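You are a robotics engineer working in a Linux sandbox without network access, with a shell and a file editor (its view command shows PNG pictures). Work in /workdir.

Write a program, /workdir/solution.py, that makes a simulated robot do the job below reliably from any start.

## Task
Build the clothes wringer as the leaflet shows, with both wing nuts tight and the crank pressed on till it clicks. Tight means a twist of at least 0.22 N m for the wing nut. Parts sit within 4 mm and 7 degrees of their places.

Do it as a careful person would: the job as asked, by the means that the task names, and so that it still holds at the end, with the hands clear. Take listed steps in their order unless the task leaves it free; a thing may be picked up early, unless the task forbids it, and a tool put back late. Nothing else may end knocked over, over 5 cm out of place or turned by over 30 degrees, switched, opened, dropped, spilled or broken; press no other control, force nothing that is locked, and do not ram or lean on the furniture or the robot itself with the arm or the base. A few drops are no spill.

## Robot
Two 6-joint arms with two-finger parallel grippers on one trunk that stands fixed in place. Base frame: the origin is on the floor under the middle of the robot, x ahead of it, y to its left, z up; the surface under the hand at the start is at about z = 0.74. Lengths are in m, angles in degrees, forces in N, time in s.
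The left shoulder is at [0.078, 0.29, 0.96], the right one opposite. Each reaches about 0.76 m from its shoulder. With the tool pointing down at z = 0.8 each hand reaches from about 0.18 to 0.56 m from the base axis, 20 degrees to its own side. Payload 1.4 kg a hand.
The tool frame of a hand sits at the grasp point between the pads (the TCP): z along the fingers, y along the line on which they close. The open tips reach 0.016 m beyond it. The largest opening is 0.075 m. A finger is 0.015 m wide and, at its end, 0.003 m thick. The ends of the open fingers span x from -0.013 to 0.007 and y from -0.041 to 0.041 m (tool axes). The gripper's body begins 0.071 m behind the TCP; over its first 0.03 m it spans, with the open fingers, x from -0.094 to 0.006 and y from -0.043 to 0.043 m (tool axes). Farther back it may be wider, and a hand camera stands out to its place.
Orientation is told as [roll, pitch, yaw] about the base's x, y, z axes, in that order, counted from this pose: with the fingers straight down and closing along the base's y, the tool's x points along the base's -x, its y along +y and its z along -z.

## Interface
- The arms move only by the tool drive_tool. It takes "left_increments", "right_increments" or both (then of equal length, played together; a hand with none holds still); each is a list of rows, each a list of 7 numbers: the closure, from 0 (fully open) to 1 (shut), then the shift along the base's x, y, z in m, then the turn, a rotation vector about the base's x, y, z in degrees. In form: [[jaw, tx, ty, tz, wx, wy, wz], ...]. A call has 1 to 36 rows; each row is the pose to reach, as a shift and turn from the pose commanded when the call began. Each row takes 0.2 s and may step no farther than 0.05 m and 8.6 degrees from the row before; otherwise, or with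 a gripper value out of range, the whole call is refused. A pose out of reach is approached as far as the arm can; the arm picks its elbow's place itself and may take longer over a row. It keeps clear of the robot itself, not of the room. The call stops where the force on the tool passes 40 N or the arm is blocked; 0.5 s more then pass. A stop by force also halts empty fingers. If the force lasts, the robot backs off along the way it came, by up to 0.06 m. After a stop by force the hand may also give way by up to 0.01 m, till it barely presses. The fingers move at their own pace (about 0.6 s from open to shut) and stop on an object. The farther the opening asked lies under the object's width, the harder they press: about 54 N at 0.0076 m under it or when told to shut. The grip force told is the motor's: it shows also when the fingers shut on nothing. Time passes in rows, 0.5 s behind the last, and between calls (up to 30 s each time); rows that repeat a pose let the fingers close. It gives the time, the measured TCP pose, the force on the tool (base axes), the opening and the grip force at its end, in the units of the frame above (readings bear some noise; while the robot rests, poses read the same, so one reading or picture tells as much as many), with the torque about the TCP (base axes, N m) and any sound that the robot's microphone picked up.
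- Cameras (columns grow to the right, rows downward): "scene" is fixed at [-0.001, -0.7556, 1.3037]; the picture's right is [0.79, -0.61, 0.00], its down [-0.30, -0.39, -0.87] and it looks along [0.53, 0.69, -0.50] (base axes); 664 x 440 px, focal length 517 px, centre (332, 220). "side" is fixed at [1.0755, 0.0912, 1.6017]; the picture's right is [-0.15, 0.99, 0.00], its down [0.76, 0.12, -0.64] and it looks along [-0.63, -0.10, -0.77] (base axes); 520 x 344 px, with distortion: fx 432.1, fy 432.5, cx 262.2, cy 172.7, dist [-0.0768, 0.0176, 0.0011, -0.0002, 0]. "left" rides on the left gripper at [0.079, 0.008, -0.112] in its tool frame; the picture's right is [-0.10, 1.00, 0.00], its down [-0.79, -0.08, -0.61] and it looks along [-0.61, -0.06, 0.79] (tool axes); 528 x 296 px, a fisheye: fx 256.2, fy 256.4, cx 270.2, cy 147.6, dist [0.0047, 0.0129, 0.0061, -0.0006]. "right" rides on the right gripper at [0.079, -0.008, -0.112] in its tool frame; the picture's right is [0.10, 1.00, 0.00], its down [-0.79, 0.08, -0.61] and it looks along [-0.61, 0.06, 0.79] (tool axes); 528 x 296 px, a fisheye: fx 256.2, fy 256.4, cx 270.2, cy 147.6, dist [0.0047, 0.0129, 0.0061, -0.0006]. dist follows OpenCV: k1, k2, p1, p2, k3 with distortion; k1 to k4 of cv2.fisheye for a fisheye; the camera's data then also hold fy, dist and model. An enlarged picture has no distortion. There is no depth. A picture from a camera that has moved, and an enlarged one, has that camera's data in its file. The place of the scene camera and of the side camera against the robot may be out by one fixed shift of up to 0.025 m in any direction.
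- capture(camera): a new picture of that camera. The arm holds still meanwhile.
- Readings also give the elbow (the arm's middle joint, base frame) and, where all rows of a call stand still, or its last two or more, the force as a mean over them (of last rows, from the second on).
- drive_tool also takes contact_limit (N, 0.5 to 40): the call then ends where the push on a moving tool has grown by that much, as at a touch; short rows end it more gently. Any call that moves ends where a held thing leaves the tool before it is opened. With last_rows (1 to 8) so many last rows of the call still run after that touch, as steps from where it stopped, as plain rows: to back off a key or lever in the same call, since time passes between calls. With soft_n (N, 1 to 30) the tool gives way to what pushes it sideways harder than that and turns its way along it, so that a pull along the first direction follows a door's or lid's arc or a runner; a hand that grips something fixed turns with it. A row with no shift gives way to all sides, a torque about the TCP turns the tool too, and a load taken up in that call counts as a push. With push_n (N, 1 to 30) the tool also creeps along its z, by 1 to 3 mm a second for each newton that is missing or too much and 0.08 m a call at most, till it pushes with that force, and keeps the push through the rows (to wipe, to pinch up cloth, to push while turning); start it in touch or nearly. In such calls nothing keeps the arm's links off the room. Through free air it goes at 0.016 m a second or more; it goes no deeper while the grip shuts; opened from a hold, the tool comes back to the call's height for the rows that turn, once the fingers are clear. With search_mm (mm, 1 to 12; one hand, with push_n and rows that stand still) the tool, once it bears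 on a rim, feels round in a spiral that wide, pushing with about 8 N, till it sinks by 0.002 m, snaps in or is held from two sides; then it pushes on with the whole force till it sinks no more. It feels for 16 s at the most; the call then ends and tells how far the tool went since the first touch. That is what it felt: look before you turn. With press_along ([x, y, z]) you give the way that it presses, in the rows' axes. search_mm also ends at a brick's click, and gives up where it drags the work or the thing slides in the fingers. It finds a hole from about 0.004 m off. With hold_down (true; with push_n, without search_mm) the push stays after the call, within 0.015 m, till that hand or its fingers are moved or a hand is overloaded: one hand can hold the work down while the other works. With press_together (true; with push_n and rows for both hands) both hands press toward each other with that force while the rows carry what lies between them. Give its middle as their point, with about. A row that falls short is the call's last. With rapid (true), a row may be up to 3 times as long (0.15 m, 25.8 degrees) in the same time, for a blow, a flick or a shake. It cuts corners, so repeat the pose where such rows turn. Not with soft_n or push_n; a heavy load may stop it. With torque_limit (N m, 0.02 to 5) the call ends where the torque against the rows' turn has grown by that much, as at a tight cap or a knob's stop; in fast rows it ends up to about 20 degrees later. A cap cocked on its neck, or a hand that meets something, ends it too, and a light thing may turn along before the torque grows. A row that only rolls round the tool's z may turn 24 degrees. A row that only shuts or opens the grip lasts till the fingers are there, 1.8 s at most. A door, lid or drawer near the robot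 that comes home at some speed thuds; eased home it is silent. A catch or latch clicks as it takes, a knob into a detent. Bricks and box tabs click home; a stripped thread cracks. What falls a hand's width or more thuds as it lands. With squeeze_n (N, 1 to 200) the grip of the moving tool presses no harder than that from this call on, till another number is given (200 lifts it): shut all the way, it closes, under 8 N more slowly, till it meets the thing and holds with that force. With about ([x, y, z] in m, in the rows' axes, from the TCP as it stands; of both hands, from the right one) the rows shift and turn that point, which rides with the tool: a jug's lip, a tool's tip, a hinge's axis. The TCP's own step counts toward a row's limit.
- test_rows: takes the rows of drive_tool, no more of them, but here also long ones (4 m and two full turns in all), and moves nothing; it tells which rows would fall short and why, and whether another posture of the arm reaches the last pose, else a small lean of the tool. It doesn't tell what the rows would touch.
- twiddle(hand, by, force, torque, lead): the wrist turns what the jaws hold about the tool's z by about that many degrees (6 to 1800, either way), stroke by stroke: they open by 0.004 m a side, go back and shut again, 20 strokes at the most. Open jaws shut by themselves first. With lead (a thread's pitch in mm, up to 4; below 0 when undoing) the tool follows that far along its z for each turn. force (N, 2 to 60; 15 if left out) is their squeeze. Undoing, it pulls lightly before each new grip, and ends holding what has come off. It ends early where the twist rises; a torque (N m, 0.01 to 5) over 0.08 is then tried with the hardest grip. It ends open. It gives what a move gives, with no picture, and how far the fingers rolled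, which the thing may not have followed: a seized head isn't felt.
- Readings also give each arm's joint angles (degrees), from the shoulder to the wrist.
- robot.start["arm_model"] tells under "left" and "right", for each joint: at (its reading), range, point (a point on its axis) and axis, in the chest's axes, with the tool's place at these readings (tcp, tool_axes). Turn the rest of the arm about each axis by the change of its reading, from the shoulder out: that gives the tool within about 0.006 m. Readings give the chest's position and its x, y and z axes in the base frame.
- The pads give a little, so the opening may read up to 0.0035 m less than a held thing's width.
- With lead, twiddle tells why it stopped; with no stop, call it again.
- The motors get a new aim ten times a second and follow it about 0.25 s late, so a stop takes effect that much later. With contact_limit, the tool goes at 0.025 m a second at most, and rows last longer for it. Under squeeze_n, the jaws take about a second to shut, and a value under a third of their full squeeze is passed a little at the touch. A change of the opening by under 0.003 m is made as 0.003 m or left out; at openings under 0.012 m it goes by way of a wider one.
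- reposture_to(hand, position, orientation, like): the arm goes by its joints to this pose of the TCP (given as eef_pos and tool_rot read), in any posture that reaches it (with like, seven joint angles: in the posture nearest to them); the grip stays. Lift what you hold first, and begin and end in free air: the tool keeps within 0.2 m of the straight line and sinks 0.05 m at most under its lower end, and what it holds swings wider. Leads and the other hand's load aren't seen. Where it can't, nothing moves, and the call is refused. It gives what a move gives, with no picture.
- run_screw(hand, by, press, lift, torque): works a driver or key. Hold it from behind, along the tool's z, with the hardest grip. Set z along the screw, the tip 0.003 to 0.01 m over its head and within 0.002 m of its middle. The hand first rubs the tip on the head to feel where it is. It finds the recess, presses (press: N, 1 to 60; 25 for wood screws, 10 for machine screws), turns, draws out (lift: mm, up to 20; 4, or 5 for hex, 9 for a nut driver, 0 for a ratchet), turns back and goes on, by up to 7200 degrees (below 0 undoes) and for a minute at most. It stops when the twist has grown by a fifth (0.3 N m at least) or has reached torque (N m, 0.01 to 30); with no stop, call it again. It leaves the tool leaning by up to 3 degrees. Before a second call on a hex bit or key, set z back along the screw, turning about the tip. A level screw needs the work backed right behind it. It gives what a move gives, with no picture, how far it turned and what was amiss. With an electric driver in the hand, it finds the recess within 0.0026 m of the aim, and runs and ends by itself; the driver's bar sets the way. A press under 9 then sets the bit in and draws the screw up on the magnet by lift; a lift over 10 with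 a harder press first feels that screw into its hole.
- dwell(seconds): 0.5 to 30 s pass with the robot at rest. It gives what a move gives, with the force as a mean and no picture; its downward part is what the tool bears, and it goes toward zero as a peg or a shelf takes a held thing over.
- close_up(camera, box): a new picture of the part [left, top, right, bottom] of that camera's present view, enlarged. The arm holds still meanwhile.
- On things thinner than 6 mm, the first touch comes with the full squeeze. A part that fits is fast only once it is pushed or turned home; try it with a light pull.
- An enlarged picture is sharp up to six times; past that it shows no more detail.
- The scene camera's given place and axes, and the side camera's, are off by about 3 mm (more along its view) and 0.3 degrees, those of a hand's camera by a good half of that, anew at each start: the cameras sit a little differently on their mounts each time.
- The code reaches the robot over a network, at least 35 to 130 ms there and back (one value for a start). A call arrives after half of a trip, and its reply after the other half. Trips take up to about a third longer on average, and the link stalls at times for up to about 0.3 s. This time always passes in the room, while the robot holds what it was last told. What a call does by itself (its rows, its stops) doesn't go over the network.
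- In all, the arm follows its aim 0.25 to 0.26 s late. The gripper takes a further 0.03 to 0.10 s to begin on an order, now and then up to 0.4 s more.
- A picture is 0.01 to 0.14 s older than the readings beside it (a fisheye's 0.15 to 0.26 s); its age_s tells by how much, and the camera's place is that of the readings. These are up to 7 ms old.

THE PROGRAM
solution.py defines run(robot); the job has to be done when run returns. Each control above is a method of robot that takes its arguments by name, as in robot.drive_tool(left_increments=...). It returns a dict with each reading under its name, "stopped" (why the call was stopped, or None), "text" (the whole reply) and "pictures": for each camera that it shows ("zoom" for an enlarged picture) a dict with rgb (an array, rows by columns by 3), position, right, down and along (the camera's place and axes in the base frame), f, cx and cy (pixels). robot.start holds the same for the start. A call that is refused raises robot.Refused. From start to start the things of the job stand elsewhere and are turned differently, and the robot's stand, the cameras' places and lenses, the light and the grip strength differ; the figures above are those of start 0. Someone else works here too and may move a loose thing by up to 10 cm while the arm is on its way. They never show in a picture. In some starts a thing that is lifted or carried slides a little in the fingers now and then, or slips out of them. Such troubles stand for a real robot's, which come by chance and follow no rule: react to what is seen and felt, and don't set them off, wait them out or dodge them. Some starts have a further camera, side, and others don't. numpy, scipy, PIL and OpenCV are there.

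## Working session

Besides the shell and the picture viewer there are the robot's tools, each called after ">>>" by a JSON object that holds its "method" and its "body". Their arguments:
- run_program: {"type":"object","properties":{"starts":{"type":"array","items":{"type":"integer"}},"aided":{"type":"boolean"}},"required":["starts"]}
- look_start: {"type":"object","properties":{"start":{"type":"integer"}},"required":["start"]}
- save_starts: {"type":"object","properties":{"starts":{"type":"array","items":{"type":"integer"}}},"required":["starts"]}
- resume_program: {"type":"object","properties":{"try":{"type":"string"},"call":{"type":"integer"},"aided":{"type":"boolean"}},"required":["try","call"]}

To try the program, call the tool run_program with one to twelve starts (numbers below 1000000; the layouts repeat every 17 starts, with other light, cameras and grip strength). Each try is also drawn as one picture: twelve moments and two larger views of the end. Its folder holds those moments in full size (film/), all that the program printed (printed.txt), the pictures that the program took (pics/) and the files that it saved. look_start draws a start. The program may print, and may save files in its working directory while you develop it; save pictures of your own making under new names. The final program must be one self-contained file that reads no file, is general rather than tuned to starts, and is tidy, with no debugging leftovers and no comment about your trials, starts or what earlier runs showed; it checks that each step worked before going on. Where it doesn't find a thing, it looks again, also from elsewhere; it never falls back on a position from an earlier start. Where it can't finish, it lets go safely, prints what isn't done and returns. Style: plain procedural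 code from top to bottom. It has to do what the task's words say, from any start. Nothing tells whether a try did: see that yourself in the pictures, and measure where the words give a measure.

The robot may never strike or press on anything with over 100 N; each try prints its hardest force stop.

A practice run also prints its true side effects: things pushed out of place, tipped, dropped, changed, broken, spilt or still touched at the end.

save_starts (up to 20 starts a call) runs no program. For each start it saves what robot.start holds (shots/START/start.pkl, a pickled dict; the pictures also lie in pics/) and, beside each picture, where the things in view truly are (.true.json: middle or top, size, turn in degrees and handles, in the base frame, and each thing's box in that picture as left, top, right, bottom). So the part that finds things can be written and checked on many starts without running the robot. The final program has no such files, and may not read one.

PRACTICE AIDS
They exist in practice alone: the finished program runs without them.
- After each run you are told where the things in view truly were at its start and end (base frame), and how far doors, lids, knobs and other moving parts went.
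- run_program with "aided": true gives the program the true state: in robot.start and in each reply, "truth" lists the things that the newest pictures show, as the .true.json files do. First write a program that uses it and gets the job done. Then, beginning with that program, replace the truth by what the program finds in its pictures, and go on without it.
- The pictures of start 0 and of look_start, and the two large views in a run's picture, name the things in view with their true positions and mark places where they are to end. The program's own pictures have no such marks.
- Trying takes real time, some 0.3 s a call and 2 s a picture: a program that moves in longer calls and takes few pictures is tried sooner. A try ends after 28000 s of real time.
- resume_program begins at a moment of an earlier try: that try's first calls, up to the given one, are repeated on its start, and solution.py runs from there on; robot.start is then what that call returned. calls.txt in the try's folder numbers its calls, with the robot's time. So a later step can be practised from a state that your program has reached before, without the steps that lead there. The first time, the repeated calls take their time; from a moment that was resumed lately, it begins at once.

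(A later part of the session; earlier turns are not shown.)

```bash
cd /workdir; cat src/10_geometry.py src/20_models.py
```

```text
"""Builds the clothes wringer of the leaflet with both arms.

Every part has a solid model. The models are fitted to the edges in the cameras' pictures, which gives the
poses of the parts and, from the frame, the true poses of the hands. Grips are chosen by reach and clearance.
Lengths are in m (the models' drawings in mm), angles in degrees, poses are 4 x 4 matrices in the base frame.
"""
from functools import cache
from types import SimpleNamespace

import cv2
import numpy as np
from scipy.ndimage import minimum_filter1d
from scipy.spatial import ConvexHull
from scipy.spatial.transform import Rotation

MM = 0.001
X, Y, Z = np.eye(3)


# ---------------------------------------------------------------- poses

def pose(position=(0, 0, 0), rotation=np.eye(3)):
    """One pose, or many from many positions or rotations."""
    matrix = np.zeros(np.broadcast_shapes(np.shape(position)[:-1], rotation.shape[:-2]) + (4, 4))
    matrix[..., :3, :3], matrix[..., :3, 3], matrix[..., 3, 3] = rotation, position, 1
    return matrix


def rot(axis, degrees=1.0):
    return Rotation.from_rotvec(np.radians(degrees)[..., None] * np.asarray(axis, float)).as_matrix()


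def turn(axis, degrees=1.0):
    return pose(rotation=rot(axis, degrees))


def inverse(matrix):
    return np.linalg.inv(matrix)


def apply(matrix, points):
    """Carries a point or a list of points by a pose, or a list of points by each of many poses."""
    shift = matrix[:3, 3] if matrix.ndim == 2 else matrix[:, None, :3, 3]
    return np.asarray(points) @ np.swapaxes(matrix[..., :3, :3], -1, -2) + shift


def unit(vectors):
    return vectors / (np.linalg.norm(vectors, axis=-1, keepdims=True) + 1e-12)


def shifted(matrix, shift):
    return pose(shift) @ matrix


def difference(target, start):
    """The shift and the rotation vector (degrees) that lead from start to target, in base axes."""
    spin = Rotation.from_matrix(target[:3, :3] @ start[:3, :3].T).as_rotvec(degrees=True)
    return target[:3, 3] - start[:3, 3], spin


def moved(start, shift, spin):
    return pose(start[..., :3, 3] + shift, rot(spin) @ start[..., :3, :3])


def about(place, motion):
    """A motion given in the axes of a pose, as a motion in the base frame."""
    return place @ motion @ inverse(place)


def gap(first, second):
    shift, spin = difference(first, second)
    return np.linalg.norm(shift), np.linalg.norm(spin)


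def blend(start, target, share):
    shift, spin = difference(target, start)
    return moved(start, share * shift, share * spin)


# ---------------------------------------------------------------- solid models

def prism(outline, low, high, axis=2):
    """Corners of a convex outline drawn out along an axis."""
    return np.array([np.insert(np.array(point, float), axis, end) for point in outline for end in (low, high)])


def block(x, y, z):
    return np.array([(a, b, c) for a in x for b in y for c in z], float)


def lathe(profile, centre=(0, 0), axis=2, sides=20):
    """Corners of a convex turned shape; the profile lists (place along the axis, radius)."""
    angles = np.arange(sides) * 2 * np.pi / sides
    return np.array([np.insert(centre + radius * np.array([np.cos(a), np.sin(a)]), axis, place)
                     for place, radius in profile for a in angles])


def depth_in(planes, points):
    """How far points lie outside a convex solid (negative inside)."""
    return (points @ planes[:, :3].T + planes[:, 3]).max(axis=-1)


def make_model(shapes, spacing=1.5, marks=(), above=-np.inf):
    """A union of convex shapes with points sampled on its edges above a height. Marks add edges but no matter."""
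    hulls = [ConvexHull(shape * MM) for shape in list(shapes) + list(marks)]
    solids = [np.unique(np.round(np.vstack([hull.equations, np.c_[np.eye(3), -hull.max_bound], np.c_[-np.eye(3), hull.min_bound]]), 6), axis=0)
              for hull in hulls[:len(shapes)]]
    rows = []
    for index, hull in enumerate(hulls):
        samples = []
        for face, neighbours in enumerate(hull.neighbors):
            for corner, other in enumerate(neighbours):
                first, second = hull.equations[face, :3], hull.equations[other, :3]
                if other < face or first @ second > 0.9995:
                    continue
                a, b = hull.points[np.delete(hull.simplices[face], corner)]
                length = np.linalg.norm(b - a)
                count = max(1, round(length / (spacing * MM)))
                for share in (np.arange(count) + 0.5) / count:
                    samples.append([*(a + share * (b - a)), *(b - a) / length, *first, *second, length / count])
        samples = np.array(samples)
        points, first, second = samples[:, :3], samples[:, 6:9], samples[:, 9:12]
        sharp = (first * second).sum(1) < 0.85
        covered = np.zeros((3, len(points)), bool)
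        for probe, way in enumerate((first + second, first - second, second - first)):
            for planes in solids[:index] + solids[index + 1:] if index < len(solids) else ():
                covered[probe] |= depth_in(planes, points + 0.3 * MM * unit(way)) < 0
        keep = np.where(sharp, covered.sum(0) % 2 == 0, ~covered[0])
        rows.append(np.column_stack([samples, sharp])[keep])
    rows = np.vstack(rows)
    corners = [hull.points[hull.vertices] for hull in hulls[:len(shapes)]]
    middles = np.array([(c.min(0) + c.max(0)) / 2 for c in corners])
    everything = np.vstack(corners)
    outline = np.vstack([everything, rows[:, :3]])
    outline = outline[np.unique(np.round(outline / (2 * spacing * MM)), axis=0, return_index=True)[1]]
    rows = rows[rows[:, 2] > above * MM]
    return SimpleNamespace(
        points=rows[:, :3], tangents=rows[:, 3:6], first=rows[:, 6:9], second=rows[:, 9:12],
        lengths=rows[:, 12], sharp=rows[:, 13] > 0, solids=solids, middles=middles, outline=outline, pieces=corners, holes=(),
        corners=everything[ConvexHull(everything).vertices], boxes=np.array([(c.min(0), c.max(0)) for c in corners]),
        radii=np.array([np.linalg.norm(c - m, axis=1).max() for c, m in zip(corners, middles)]),
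        centre=(everything.min(0) + everything.max(0)) / 2, size=np.linalg.norm(np.ptp(everything, axis=0)) / 2)


def hidden(model, eye, points):
    """Which of the points the model hides from the eye, all in the model's frame."""
    result = np.zeros(len(points), bool)
    rays = eye - points
    lengths = (rays * rays).sum(1)
    for planes, middle, radius in zip(model.solids, model.middles, model.radii):
        share = np.clip(((middle - points) * rays).sum(1) / lengths, 0, 1)
        near = np.flatnonzero(~result & (((points + share[:, None] * rays - middle) ** 2).sum(1) < radius ** 2))
        if len(near):
            height = points[near] @ planes[:, :3].T + planes[:, 3] + 0.15 * MM
            slope = rays[near] @ planes[:, :3].T + 1e-12
            crossing = -height / slope
            result[near] = np.where(slope < 0, crossing, 0).max(1).clip(0) < np.where(slope > 0, crossing, 1).min(1)
    return result


def screened(bodies, eye, points):
    """Which of the points any of the bodies, a list of (model, pose), hides from the eye."""
    result = np.zeros(len(points), bool)
    for model, place in bodies:
        back = inverse(place)
        result[~result] = hidden(model, apply(back, eye), apply(back, points[~result]))
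    return result


def distances(model, points, cap):
    """How far points lie from the model, up to the cap, all in the model's frame."""
    flat = points.reshape(-1, 3)
    result = np.full(len(flat), cap)
    near = np.arange(len(flat))
    for axis, (low, high) in enumerate(zip(model.boxes[:, 0].min(0), model.boxes[:, 1].max(0))):
        near = near[np.abs(flat[near, axis] - (low + high) / 2) < (high - low) / 2 + cap]
    columns = flat[near].T.copy()
    for planes, (low, high) in zip(model.solids, model.boxes) if len(near) else ():
        inside = near[((columns > low[:, None] - cap) & (columns < high[:, None] + cap)).all(0)]
        if len(inside):
            result[inside] = np.minimum(result[inside], depth_in(planes, flat[inside]))
    return result.reshape(points.shape[:-1])


def clearance(movers, places, obstacles, cap=0.012):
    """The least distance, up to the cap, between the movers at each of their places and the obstacles.

    Movers and obstacles are lists of (model, pose); the movers' poses are relative to the places.
    """
    result = np.full(len(places), cap)
    for model, offset in movers:
        poses = places @ offset
        centres = apply(poses, model.centre[None])[:, 0]
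        for other, place in obstacles:
            local = apply(inverse(place), centres)[:, None]
            apart = np.maximum(other.boxes[:, 0] - local, local - other.boxes[:, 1]).clip(0)
            near = np.flatnonzero((np.linalg.norm(apart, axis=2).min(1) < model.size + cap) & (result > -2 * MM))
            for some in np.array_split(near, len(near) // 300 + 1) if len(near) else ():
                relative = inverse(place) @ poses[some]
                ours = distances(other, apply(relative, model.outline), cap).min(1)
                theirs = distances(model, apply(inverse(relative), other.outline), cap).min(1)
                result[some] = np.minimum.reduce([result[some], ours, theirs])
    return result


# ---------------------------------------------------------------- the parts, drawn in mm

def rounded(xs, ys, radius):
    """The outline of a rectangle with rounded corners."""
    corners = ((xs[1] - radius, ys[1] - radius), (xs[0] + radius, ys[1] - radius),
               (xs[0] + radius, ys[0] + radius), (xs[1] - radius, ys[0] + radius))
    return np.array([(x + radius * np.cos(angle), y + radius * np.sin(angle)) for quarter, (x, y) in enumerate(corners)
                     for angle in (quarter + np.linspace(0, 1, 5)) * np.pi / 2])


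def frame_model():
    """Origin under the middle of the base, x away from the robot, the rollers along y."""
    shapes = [block((-74.2, 74.2), (-149.5, 149.5), (1, 11.6))]
    for side in (1, -1):
        cheek = (side * 117.2, side * 134.7)
        shapes.append(prism([(-65.5, 11.6), (65.5, 11.6), (27.4, 69.3), (-27.4, 69.3)], *cheek, axis=1))
        shapes.append(block((side * 53, side * 56), (-60.5, 60.5), (11.6, 15.6)))
        shapes.append(block((-29, 29), (side * 103, side * 106), (11.6, 15.6)))
        for way in (1, -1):
            shapes.append(block((way * 14.35, way * 27), cheek, (69.3, 184.7)))
            shapes.append(prism([(way * 27, 66.3), (way * 27, 96.9), (way * 74.8, 96.9), (way * 74.8, 89.3)], *cheek, axis=1))
            shapes.append(lathe([(96.9, 2.9), (108.5, 2.9), (111.5, 1.8)], (way * 56.5, side * 126), sides=14))
            stud = [(184.7, 2.9), (205, 2.9), (205.8, 2.3)] if side != way else [(184.7, 2.9), (193.3, 2.9), (196.3, 1.8)]
            shapes.append(lathe(stud, (way * 20.7, side * 126), sides=14))
    return make_model(shapes)


def bearing_model(height, groove_above, groove_below, extra=()):
    """Origin under the middle, the shaft's grooves along y."""
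    arc = np.linspace(0, np.pi, 9)
    xs, cuts = np.r_[-12.1, -6.8 * np.cos(arc), 12.1], np.r_[0, 6.8 * np.sin(arc), 0]
    shapes = [prism([(xs[k], z) for k in (n, n + 1) for z in (groove_below * cuts[k], height - groove_above * cuts[k])],
                    -13.5, 13.5, axis=1) for n in range(len(xs) - 1)]
    shapes += [block((a * 12.1, a * 18.9), (b * 9.8, b * 13.5), (0, height)) for a in (1, -1) for b in (1, -1)]
    return make_model(shapes + list(extra), 1.0)


def roller_model(with_crank_end):
    """Origin in the middle, the axis along y, the crank's end at -y."""
    shapes = [lathe([(-110, 19.5), (-107.5, 22), (107.5, 22), (110, 19.5)], axis=1, sides=28),
              lathe([(-152.7 if with_crank_end else -142, 6.1), (142, 6.1)], axis=1)]
    if with_crank_end:
        shapes.append(lathe([(-170, 3.5), (-167.6, 4.65), (-152.7, 4.65)], axis=1))
    return make_model(shapes)


def plank_model(width, thickness, holes):
    """Origin under the middle, the length along y."""
    marks = [lathe([(thickness - 0.1, 3.7), (thickness, 3.7)], (x, y), sides=16) for x in holes for y in (126, -126)]
    model = make_model([block((-width / 2, width / 2), (-140, 140), (0, thickness))], marks=marks)
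    model.holes = block(holes, (126, -126), (thickness,)) * MM
    return model


def pan_model():
    """Origin under the middle, the length along y. Of its edges only the rim is sharp enough to be looked for."""
    ring = rounded((-50, 50), (-100, 100), 8)
    inner = ring * (49.2 / 50, 99.2 / 100)
    walls = [prism([ring[k - 1], ring[k], inner[k], inner[k - 1]], 1, 22) for k in range(len(ring))]
    return make_model(walls + [prism(ring, 0, 1)], 2.5, above=20)


def spring_model(spin):
    """Origin under the middle, the axis along z. Its edges are those of the wire; a core hides the far side."""
    def normal(turns, around):
        angle = 2 * np.pi * turns + np.radians(spin)
        return np.column_stack([np.cos(angle) * np.cos(around), np.sin(angle) * np.cos(around), np.sin(around)])

    def surface(turns, around):
        height = np.interp(turns, (0, 0.72, 6.28, 7), (1.1, 1.2, 29.4, 29.5))
        return MM * (7.1 * normal(turns, 0 * around) + np.outer(height, Z) + 1.2 * normal(turns, around))

    rows = []
    for arounds, along, across, length in ((np.arange(12) / 2, 0, 0.25, 1.2), (np.arange(-2, 3) / 2, 1 / 72, 0, 1.2)):
        turns, around = (grid.ravel() for grid in np.meshgrid(np.arange(0, 7, 1 / 36), arounds * np.pi / 3))
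        step = along, across * np.pi / 3
        points = surface(turns, around)
        rows.append(np.column_stack([points, unit(surface(turns + step[1] / 100, around + step[0]) - points),
                                     normal(turns - step[0], around - step[1]), normal(turns + step[0], around + step[1]),
                                     np.full(len(points), length * MM)]))
    rows = np.vstack(rows)
    model = make_model([lathe([(0, 8.3), (30.6, 8.3)])], 1.0)
    model.points, model.tangents, model.first, model.second = np.split(rows[:, :12], 4, axis=1)
    model.lengths, model.sharp = rows[:, 12], np.zeros(len(rows), bool)
    model.solids = make_model([lathe([(2.5, 5.6), (28, 5.6)])]).solids
    return model


def nut_model():
    """Origin under the hub, the axis along z, the wings along x."""
    wing = [(6.4, 2.3), (17.5, 9.2), (17.8, 12), (17.7, 19), (15.5, 20.9), (11.2, 20.5), (5.9, 9.8)]
    shapes = [prism([(way * x, z) for x, z in wing], -2, 2, axis=1) for way in (1, -1)]
    return make_model(shapes + [lathe([(0, 7.8), (11, 7.8)], sides=24)], 0.7, [lathe([(-0.05, 3.3), (11.05, 3.3)], sides=16)])


def crank_model():
    """Origin at the bottom of the socket, which opens toward +y; the arm hangs along -z."""
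    plate = prism(rounded((-10.5, 10.5), (-61.5, 10.5), 5.2), -5.7, 0, axis=1)
    hub = lathe([(0, 10.7), (18.3, 10.7)], axis=1)
    handle = lathe([(-5.7, 6.3), (-15.9, 10.6), (-55.6, 10.6), (-61.5, 8)], (0, -54.5), axis=1)
    return make_model([plate, hub, handle], 1.0, [lathe([(18.2, 6.2), (18.3, 6.2)], axis=1)])


def finger_model(side):
    """In tool axes, with the pad's face at y = 0."""
    sections = [(16, 6.5, -0.3, 0, 1.9), (4, 6.8, -10.6, 0, 4.3), (-10, 7.2, -23.7, 0.6, 6.3),
                (-25, 7.6, -37, 1.4, 11.1), (-40, 8, -48.2, 2.2, 17.2), (-52, 8.4, -69.1, 2.8, 22.1),
                (-62, 8.6, -93.7, 3.3, 22.5), (-71, 8.6, -93.7, 3.3, 22.5)]
    rings = [block((front, back), (side * inner, side * outer), (z,)) for z, front, back, inner, outer in sections]
    return make_model([np.vstack(pair) for pair in zip(rings, rings[1:])], 1.2)


def hand_model():
    """The gripper behind its fingers, in tool axes."""
    return make_model([block((-92, 7), (-44, 44), (-88, -65)), lathe([(-195, 30), (-88, 30)], (-44, 0), sides=10),
                       block((-100, -70), (-17, 17), (-122, -88))], 2.5)


def camera_model():
    """A hand's camera on its stalk, in tool axes."""
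    return make_model([block((-16, 70), (-12, 12), (-126, -114)),
                       prism([(63, -121), (83, -105.5), (98, -125), (78, -140.5)], -21, 21, axis=1)], 2.5)


def stand_model():
    """The robot's platform, its mast and the feet of its arms in the base frame, with the berth that the arms give them."""
    feet = [lathe([(865, 62), (1030, 58)], (65, y), sides=8) for y in (300, -300)]
    return make_model([block((-100, 168), (-470, 470), (770, 865)), block((-100, 10), (-50, 50), (865, 1500)), *feet], 8)


FRAME = frame_model()
FINGERS = {side: finger_model(side) for side in (1, -1)}
HAND = hand_model()
CAMERA = camera_model()
STAND = stand_model()
WRIST = make_model([block((-40, 38), (-38, 38), (-38, 110)), block((-104, -40), (-36, 36), (25, 112))], 5)
FOREARM = make_model([block((-85, 42), (-42, 42), (-35, 225))], 6)
LEAFLET = make_model([prism([(115, 0), (265, 290), (400, 290), (400, 0)], -290, 290, axis=1)], 12)
COILS = [spring_model(spin) for spin in range(0, 360, 30)]
WEIGHTS = {'grey roller': 5.4, 'cream roller': 5.0, 'bridge': 1.3, 'feed board': 0.8, 'drip pan': 1.0, 'crank': 0.8}
MODELS = {
    'drip pan': pan_model(),
    'bottom bearing': bearing_model(20, 1, 0),
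    'tall bearing': bearing_model(45, 1, 1),
    'pinned bearing': bearing_model(18, 0, 1, [lathe([(18, 5), (28.8, 5), (32, 3.6)])]),
    'grey roller': roller_model(True),
    'cream roller': roller_model(False),
    'spring': COILS[0],
    'bridge': plank_model(56, 12, (20.7, -20.7)),
    'feed board': plank_model(46, 10, (0,)),
    'wing nut': nut_model(),
    'crank': crank_model(),
    'parts board': make_model([block((-60, 60), (-166, 166), (0, 8))], 2.5),
}
```

```bash
cd /workdir; cat src/40_arms.py src/50_motion.py
```

```text
# ---------------------------------------------------------------- the arms and what is known of the cell

cell = SimpleNamespace()

OPENING = 0.075
TOOL_DOWN = np.diag([-1.0, 1.0, -1.0])
LINKS = ((0, 0, 0), (0.02, 0, 0), (0, 0, 0.264), (0, 0, 0.2524), (0, 0, 0.0738), (0, 0, 0.1665))
AXES = (Z, Y, Y, Y, -X, Z)
TCP_ASIDE = 0.044
JOINT_LOW = np.array([-120, -85, 4, -74, -82, -118])
JOINT_HIGH = np.array([120, 115, 158, 101, 82, 118])
LAG = np.array([0.28, 0.75, 0.45, 0.25, 0.48, 0.38])
PLAY = 0.15
STIFFNESS = np.radians([70, 65, 45, 20, 10, 12])
MIDDLING = np.array([0, 25, 80, 45, 0, 0])


def link_poses(arm, joints):
    """The poses of the arm's foot and its six links, for one posture or many; the last is the tool's."""
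    poses = [pose(arm.foot + 0 * joints[..., :3])]
    for link, axis, angle in zip(LINKS, AXES, joints.T):
        poses.append(poses[-1] @ pose(link, rot(axis, angle)))
    return poses[:-1] + [poses[-1] @ pose(TCP_ASIDE * X)]


def tool_at(arm, joints):
    return link_poses(arm, joints)[-1]


def joints_for(arm, tools):
    """The joint angles for one or many tool poses; out of reach, the elbow's angle is negative."""
    x, z = tools[..., :3, 0], tools[..., :3, 2]
    centre = tools[..., :3, 3] - TCP_ASIDE * x - LINKS[5][2] * z - arm.foot
    heading = np.arctan2(centre[..., 1], centre[..., 0])
    out = np.stack([np.cos(heading), np.sin(heading), 0 * heading], -1)
    swing = np.arcsin((z * np.cross(Z, out)).sum(-1).clip(-1, 1))
    pitch = np.arctan2((z * out).sum(-1), z[..., 2]) % (2 * np.pi)
    reach = (centre * out).sum(-1) - LINKS[1][0] - LINKS[4][2] * np.sin(pitch)
    height = centre[..., 2] - LINKS[4][2] * np.cos(pitch)
    upper, fore = LINKS[2][2], LINKS[3][2]
    bend = (reach ** 2 + height ** 2 - upper ** 2 - fore ** 2) / (2 * upper * fore)
    elbow = np.where(bend < 1, np.arccos(bend.clip(-1, 1)), 1 - bend)
    shoulder = np.arctan2(reach, height) - np.arctan2(fore * np.sin(elbow), upper + fore * np.cos(elbow))
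    unrolled = np.cos(pitch)[..., None] * out - np.sin(pitch)[..., None] * Z
    roll = np.arctan2((x * np.cross(z, unrolled)).sum(-1), (x * unrolled).sum(-1))
    return np.degrees(np.stack([heading, shoulder, elbow, pitch - shoulder - elbow, swing, roll], -1))


def leeway(joints):
    """Degrees to the nearest joint limit; near a stretched elbow they count less."""
    room = np.minimum(joints - JOINT_LOW, JOINT_HIGH - joints)
    return np.minimum(room.min(-1), (joints[..., 2] - 14) / 2)


def tool_pose(position, tilt=0, yaw=0, roll=0):
    """A tool pose that points down, rolled about itself, tilted away from the robot and then turned."""
    return pose(position, rot(Z, yaw) @ rot(Y, -tilt) @ rot(Z, roll) @ TOOL_DOWN)


def take_readings(reply):
    cell.sounds += reply['text'].partition('heard:')[2].partition('\n')[0]
    for arm in cell.arms:
        angles = Rotation.from_euler('xyz', reply[arm.name + '_tool_rot'], degrees=True)
        arm.reading = pose(reply[arm.name + '_eef_pos'], angles.as_matrix() @ TOOL_DOWN)
        arm.joints = joints_for(arm, arm.reading)
        arm.width = reply[arm.name + '_gripper_width']
        arm.force = np.array(reply[arm.name + '_wrist_force'])
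        arm.torque = np.array(reply[arm.name + '_torque'])


def other_arm(arm):
    return cell.arms[arm is cell.arms[0]]


# The motors' readings miss the true poses. A Kalman filter learns a small twist of every link of both arms
# from the pictures. It also holds the errors of the frame's pose and of the subject, the part in work.

ARM_ERRORS = 59
FRAME_ERRORS = slice(2 * ARM_ERRORS, 2 * ARM_ERRORS + 6)
SUBJECT_ERRORS = slice(2 * ARM_ERRORS + 6, 2 * ARM_ERRORS + 12)
LOCAL_DOUBT = np.r_[[1.2 * MM] * 3, [np.radians(0.25)] * 3]


def arm_doubts():
    """The sizes expected of the links' twists, of the joints' sag and play and of what these leave unexplained."""
    twists = [np.r_[[2 * MM] * 3, np.radians((0.5 if link < 4 else 1.5) + 1.5 * np.abs(axis))]
              for link, axis in enumerate((0 * Z, *AXES))]
    return np.r_[np.concatenate(twists), np.radians([0.2, 0.2, 0.5, 0.5, 0.5] + [PLAY] * 6), LOCAL_DOUBT]


def carried(place, point):
    """Turns a twist in the axes of a pose into the shift of a point and the turn, in base axes."""
    axes = place[..., :3, :3]
    return np.block([[axes, np.cross(axes, (point - place[..., :3, 3])[..., None], axis=-2)], [0 * axes, axes]])


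def error_effects(arm, joints, point):
    """How each of the arm's errors shifts a point that rides with the tool, and turns the tool."""
    links = link_poses(arm, joints)
    effects = [carried(link, point) for link in links]
    origins = np.array([link[..., :3, 3] for link in links])
    hinges = np.stack([effect[..., 3:] @ axis for effect, axis in zip(effects[1:], AXES)], -1)
    masses = ((1.4, origins[2:4].mean(0)), (1.0, origins[3:5].mean(0)), (1.2, origins[5:].mean(0)))
    for joint in range(1, 6):
        load = sum(mass * np.cross(centre - origins[joint + 1], -9.8 * Z) for mass, centre in masses[min(joint - 1, 2):])
        effects.append(hinges[..., [joint]] * (load * hinges[..., 3:, joint]).sum(-1)[..., None, None])
    return np.concatenate(effects + [hinges * arm.play, carried(pose(origins[6]), point)], -1)


def true_pose(arm, reading=None):
    reading = arm.reading if reading is None else reading
    error = error_effects(arm, joints_for(arm, reading), reading[..., :3, 3]) @ cell.errors[arm.errors]
    return moved(reading, error[..., :3], np.degrees(error[..., 3:]))


def reading_for(arm, true):
    reading = true
    for _ in range(4):
        reading = moved(reading, *difference(true, true_pose(arm, reading)))
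    return reading


def postures_for(arm, trues):
    """The joint angles for many true poses, roughly: the arm's errors are taken for mere offsets of its joints."""
    return joints_for(arm, trues) + MIDDLING - joints_for(arm, true_pose(arm, tool_at(arm, MIDDLING)))


def age_errors():
    """The unexplained part of an arm's error fades as the arm leaves the posture where it was seen."""
    for arm in cell.arms:
        kept = np.exp(-np.linalg.norm(arm.joints - arm.seen_joints) / 100 - 0.02)
        local = np.arange(arm.errors.stop - 6, arm.errors.stop)
        cell.errors[local] *= kept
        cell.doubt[local] *= kept
        cell.doubt[:, local] *= kept
        cell.doubt[local, local] += (1 - kept ** 2) * LOCAL_DOUBT ** 2
        arm.seen_joints = arm.joints


def set_doubt(errors, spread):
    cell.doubt[errors] = cell.doubt[:, errors] = 0
    cell.doubt[errors, errors] = spread


def make_thing(kind, place, holder=None):
    """A part's pose is kept relative to its holder: an arm, the frame, or none for a loose part.

    Home is where it last lay, borne the weight (N) with which it hangs on a hand.
    """
    return SimpleNamespace(kind=kind, model=FRAME if kind == 'frame' else MODELS[kind], pose=place, holder=holder,
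                           home=place, borne=0.0, spins=np.zeros(len(COILS)))


def place_of(thing):
    if thing.holder is None:
        return thing.pose
    return (cell.frame.pose if thing.holder is cell.frame else true_pose(thing.holder)) @ thing.pose


def hand_over(thing, holder):
    """Keeps the thing where it is, but relative to another holder."""
    place = place_of(thing)
    thing.pose, thing.holder = np.eye(4), holder
    thing.pose = inverse(place_of(thing)) @ place


def held_by(holder):
    return [thing for thing in cell.things if thing.holder is holder]


def bodies_of(things):
    return [(thing.model, place_of(thing)) for thing in things]


def gripper(width):
    return [(FINGERS[side], pose(side * width / 2 * Y)) for side in (1, -1)] + [(HAND, np.eye(4)), (CAMERA, np.eye(4))]


def arm_bodies(arm, tool=None, width=None):
    """The gripper, the wrist and the forearm, as they are or as they would be at a true pose."""
    links = link_poses(arm, arm.joints if tool is None else postures_for(arm, tool))
    tool, width = (true_pose(arm), arm.width) if tool is None else (tool, width)
    return [(model, tool @ offset) for model, offset in gripper(width)] + [(WRIST, links[4]), (FOREARM, links[3])]


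def set_up(robot):
    cell.robot = robot
    cell.arms = [SimpleNamespace(name=name, side=side, foot=np.array([0.06, 0.3 * side, 0]) + robot.start['chest position'],
                                 errors=slice(number * ARM_ERRORS, (number + 1) * ARM_ERRORS), sag=np.zeros(6),
                                 play=np.zeros(6), thrusts=[], tried=[])
                 for number, (name, side) in enumerate((('left', 1), ('right', -1)))]
    cell.sounds = ''
    take_readings(robot.start)
    for arm in cell.arms:
        arm.lens = robot.start['pictures'][arm.name]
        arm.mount = inverse(arm.reading) @ make_view(arm.lens).pose
        arm.command = arm.sent = arm.reading
        arm.opening, arm.seen_joints = min(arm.width, OPENING), arm.joints
    cell.doubt = np.diag(np.r_[arm_doubts(), arm_doubts(), np.zeros(12)] ** 2)
    cell.errors = np.zeros(len(cell.doubt))
    cell.frame, cell.subject, cell.things, cell.fixtures = None, None, [], [(STAND, np.eye(4))]
    cell.table = 0.74


# ---------------------------------------------------------------- moving

def follow_play(arm, commands):
    """Keeps track of the side of its play on which each joint will lie after these commands."""
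    motor = arm.joints
    for joints in joints_for(arm, np.array(commands)) - arm.sag:
        step = motor.clip(joints - LAG - 0.1, joints + LAG + 0.1) - motor
        motor, arm.play = motor + step, (arm.play + step / PLAY).clip(-1, 1)


def yielding(arm, joints, points, force):
    """By how many degrees the soft joints give way, in each of many postures, when a point of the hand pushes with a force."""
    links = link_poses(arm, joints)
    links[6] = links[6] @ pose(-TCP_ASIDE * X)
    torques = [(link[:, :3, :3] @ axis * np.cross(points - link[:, :3, 3], force)).sum(1) for link, axis in zip(links[1:], AXES)]
    return np.transpose(torques) / STIFFNESS


def braced(arm, commands):
    """The commands, changed by as much as the joints give way under the load that the hand bears or is to exert."""
    tools = np.array(commands)
    joints = joints_for(arm, tools)
    loads = [(apply(thing.pose, thing.model.centre), thing.borne * Z) for thing in held_by(arm)] + arm.thrusts
    return list(tool_at(arm, joints + sum(yielding(arm, joints, apply(tools, point[None])[:, 0], force) for point, force in loads)))


def drive(arm, commands, pace=0.04, **options):
    """Leads the arm through commanded poses, at most pace (m) a row. Returns why it was stopped, if it was."""
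    follow_play(arm, commands)
    path, corners = [], braced(arm, commands)
    for start, end in zip([arm.sent] + corners, corners):
        length, angle = gap(start, end)
        count = int(max(length / pace, angle / min(7.5, 400 * pace))) + 1
        path += [blend(start, end, step / count) for step in range(1, count + 1)]
    while path:
        count = next((n for n, place in enumerate(path) if n == 36 or gap(place, arm.sent)[1] > 95), len(path))
        closure = float(np.clip(1 - arm.opening / OPENING, 0, 1))
        rows = [[closure, *np.concatenate(difference(place, arm.sent)).tolist()] for place in path[:count]]
        reply = cell.robot.drive_tool(**{arm.name + '_increments': rows}, **options)
        take_readings(reply)
        if reply['stopped']:
            for either in cell.arms:
                either.command, either.sent, either.thrusts = either.reading, either.reading, []
            return reply['stopped']
        if 'out of reach' in reply['text']:
            arm.command = tool_at(arm, arm.joints + arm.sag)
            arm.sent = braced(arm, [arm.command])[0]
            return 'a pose was out of reach'
        arm.sent, path = path[count - 1], path[count:]
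    arm.command = commands[-1]
    return None


def drive_freely(arm, commands, pace=0.04):
    stopped = drive(arm, commands, pace)
    if stopped:
        raise RuntimeError(f'the {arm.name} arm was stopped: {stopped}')


def set_jaws(arm, opening, **options):
    arm.opening = min(opening, OPENING)
    drive(arm, [arm.command], **options)


def joint_line(start, end, step=5):
    return np.linspace(start, end, int(np.abs(end - start).max() / step) + 2)[1:]


def leading(arm, postures):
    """Commands that lead each joint by its sag and by the lag that its friction gives, and the joints' last ways."""
    ways = np.zeros(6)
    last, commands = arm.joints, []
    lead = joints_for(arm, arm.command) - arm.joints
    for joints in postures:
        moving = np.abs(joints - last) > 0.15
        ways, last = np.where(moving, np.sign(joints - last), ways), np.where(moving, joints, last)
        commands.append(tool_at(arm, joints + np.where(ways == 0, lead, arm.sag + ways * LAG)))
    return commands, ways


def learn_sag(arm, missed):
    """Takes over most of what the joints missed, but little of a miss so wide that something must have been in the way."""
    arm.sag = arm.sag + 0.7 * missed / max(1, gap(tool_at(arm, arm.joints + missed), arm.reading)[0] / 0.008, np.abs(missed).max() / 5)


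def limit_sag(arm):
    """A large sag only holds for the posture in which it was learnt."""
    arm.sag = arm.sag / max(1, np.abs(arm.sag).max())


def follow(arm, postures, pace=0.04):
    """Moves through joint postures in free air."""
    commands, ways = leading(arm, postures)
    drive_freely(arm, commands + commands[-1:], pace)
    if gap(arm.reading, tool_at(arm, postures[-1]))[0] > 0.02:
        relax(arm)
        raise RuntimeError(f'the {arm.name} arm fell short of its goal')
    learn_sag(arm, np.abs(ways) * (postures[-1] - arm.joints))


def glide(arm, *targets, pace=0.02):
    """Moves the tool along straight lines through true poses."""
    start, postures = arm.reading, []
    for target in targets:
        end = reading_for(arm, target)
        length, angle = gap(start, end)
        count = int(max(length / pace, angle / 6)) + 1
        postures += [joints_for(arm, blend(start, end, step / count)) for step in range(1, count + 1)]
        start = end
    follow(arm, postures, 1.5 * pace)


def work(arm, targets, pace=0.04, **options):
    """Moves the tool through true poses while it is in touch with something. Returns why it was stopped, if it was."""
    return drive(arm, leading(arm, [joints_for(arm, reading_for(arm, target)) for target in targets])[0], pace, **options)


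def relax(arm):
    """Takes the push off the tool where it stands."""
    arm.thrusts = []
    limit_sag(arm)
    drive(arm, [tool_at(arm, arm.joints + arm.sag)] * 2, 0.01)


def settle(arm, target, way=-Z, run_up=0.014):
    """Brings the tool to a true pose with a slow run-up along the way.

    The joints stick, slip and have play. They only come to rest alike if they always arrive from the same side.
    """
    wanted = reading_for(arm, target)
    run = joints_for(arm, wanted) - joints_for(arm, shifted(wanted, -run_up * way))
    ways = np.where(np.abs(run) > 0.1, np.sign(run), (1, 1, 1, 1, -1, -1))
    play, arm.play = arm.play, ways
    joints = joints_for(arm, reading_for(arm, target))
    arm.play = play
    run = ways * np.maximum(np.abs(run), 2 * PLAY + 0.25)
    aim = joints + arm.sag + ways * LAG
    start = aim - run - 2 * ways * LAG
    drive_freely(arm, [tool_at(arm, posture) for posture in (start, start, *(aim - share * run for share in (0.7, 0.45, 0.25, 0.1, 0, 0)))])
    learn_sag(arm, joints - arm.joints)


def surroundings(arm, but=()):
    """The bodies that the arm must keep clear of."""
    things = [thing for thing in cell.things if thing.holder is not arm and not any(thing is other for other in but)]
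    return bodies_of(things) + cell.fixtures + arm_bodies(other_arm(arm))


def height_of(movers, places):
    """The height of the movers' lowest corner at each place."""
    corners = np.vstack([apply(offset, model.corners) for model, offset in movers])
    return (places[:, 2, :3] @ corners.T).min(1) + places[:, 2, 3]


def room_along(arm, postures, width=None):
    """The clearance of the arm, with what it holds, at each of the postures."""
    links = link_poses(arm, np.array(postures))
    tools = true_pose(arm, links[6])
    movers = gripper(arm.width if width is None else width) + [(thing.model, thing.pose) for thing in held_by(arm)]
    obstacles = surroundings(arm)
    cap = 0.025
    return np.minimum.reduce([clearance(movers, tools, obstacles, cap), height_of(movers, tools) - cell.table - 8 * MM,
                              clearance([(WRIST, np.eye(4))], links[4], obstacles, cap),
                              clearance([(FOREARM, np.eye(4))], links[3], arm_bodies(other_arm(arm)), cap)])


def ways_off(arm, reading):
    """Runs of postures that lead from a pose into more open space: straight ones, and upward after a step aside."""
    back = -reading[:3, 2]
    homeward = unit((arm.foot - reading[:3, 3]) * (1, 1, 0))
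    shifts = (0.04 * Z, 0.05 * back, 0.1 * Z, 0.07 * (Z + homeward), 0.11 * back, 0.18 * Z, 0.05 * Z - 0.12 * X,
              0.1 * Z - 0.18 * X, 0.15 * Z + 0.1 * homeward, 0.25 * Z + 0.1 * homeward, 0.12 * Z + 0.2 * homeward)
    paths = [np.outer((0.25, 0.5, 0.75, 1), shift) for shift in shifts]
    paths += [step + np.outer((0, 0.05, 0.1, 0.15), Z) for step in (0.03 * X, -0.03 * X, 0.04 * back)]
    runs = [joints_for(arm, shifted(reading, path)) for path in paths]
    return [[]] + [list(run) for run in runs if leeway(run).min() > -3]


def route(arm, goal, worst=150):
    """The joint postures of a short and roomy way to a true pose, or None if all ways are worse than allowed."""
    start, end = arm.joints, joints_for(arm, reading_for(arm, goal))
    if leeway(end) < -4:
        return None
    ends = tool_at(arm, np.array([start, end]))
    tight = room_along(arm, [start, end])
    marks = np.array([(0, 0, 0), (0.05, 0, -0.06), (-0.05, 0.04, -0.06)])

    def lines(corners):
        return np.vstack([joint_line(a, b, 2.0) for a, b in zip(corners, corners[1:])])

    def length(corners):
        return np.abs(np.diff(corners, axis=0)[:, :4]).max(1).sum()

    def narrowness(corners, every=1):
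        """A cost for passing near things, other than by leaving or entering the two ends."""
        if len(corners) == 1:
            return 0.0
        postures = lines(corners)[::-every]
        away = np.linalg.norm(apply(tool_at(arm, postures), marks)[:, None] - apply(ends, marks), axis=3).max(2)
        room = room_along(arm, postures)
        least = room[room < (np.minimum(tight, 0.012) - 2.5 * MM + np.maximum(0.12 * away, 0.3 * away - 0.006)).min(1)].min(initial=0.02)
        return 1 / max(least + 2 * MM, 1e-9) - 1 / 0.022

    outs = [(run, narrowness(run)) for run in ([start] + run for run in ways_off(arm, ends[0]))]
    ins = [(run, narrowness(run)) for run in (run[::-1] + [end] for run in ways_off(arm, ends[1]))]
    plans = []
    for out, leaving in outs:
        for into, entering in ins:
            middle = (out[-1] + into[0]) / 2
            raised = np.r_[middle[0], -15, 80, 85, middle[4:]]
            for via in ([], [(middle + raised) / 2], [raised]):
                plans.append((length(out + via + into) + leaving + entering + 10 * len(via), out, via, into))
    best, limit = None, length([start, end]) + worst
    for cost, out, via, into in sorted(plans, key=lambda plan: plan[0]):
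        crossing = [out[-1], *via, into[0]]
        if cost < limit and cost + narrowness(crossing, 6) < limit and cost + narrowness(crossing) < limit:
            best, limit = out + via + into, cost + narrowness(crossing)
    return None if best is None else lines(best)


def travel(arm, goal, postures=None):
    """Moves along a route, the slower the less room it has."""
    postures = route(arm, goal, 1500) if postures is None else postures
    if postures is None:
        raise RuntimeError(f'no clear way for the {arm.name} arm')
    limit_sag(arm)
    postures = np.vstack([arm.joints, postures])
    points = tool_at(arm, postures)
    steps = np.array([max(length / 0.035, angle / 6.5) for length, angle in map(gap, points, points[1:])])
    room = minimum_filter1d(room_along(arm, postures), 4)[1:]
    times = np.r_[0, np.cumsum(steps / np.interp(room, (0.003, 0.012, 0.024), (0.16, 0.33, 1)))]
    moments = np.linspace(0, times[-1], int(times[-1]) + 2)[1:]
    follow(arm, np.column_stack([np.interp(moments, times, column) for column in postures.T]), 0.048)


def rest_pose(arm):
    return tool_pose((0.27, 0.42 * arm.side, 1.05), 20, 25 * arm.side)


def park(arm):
    """Brings the arm to its rest, and before it the other one if that is in the way."""
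    if gap(true_pose(arm), rest_pose(arm))[0] > 0.04:
        postures = route(arm, rest_pose(arm), 300)
        if postures is None and gap(true_pose(other_arm(arm)), rest_pose(other_arm(arm)))[0] > 0.04:
            travel(other_arm(arm), rest_pose(other_arm(arm)))
        travel(arm, rest_pose(arm), postures)
```

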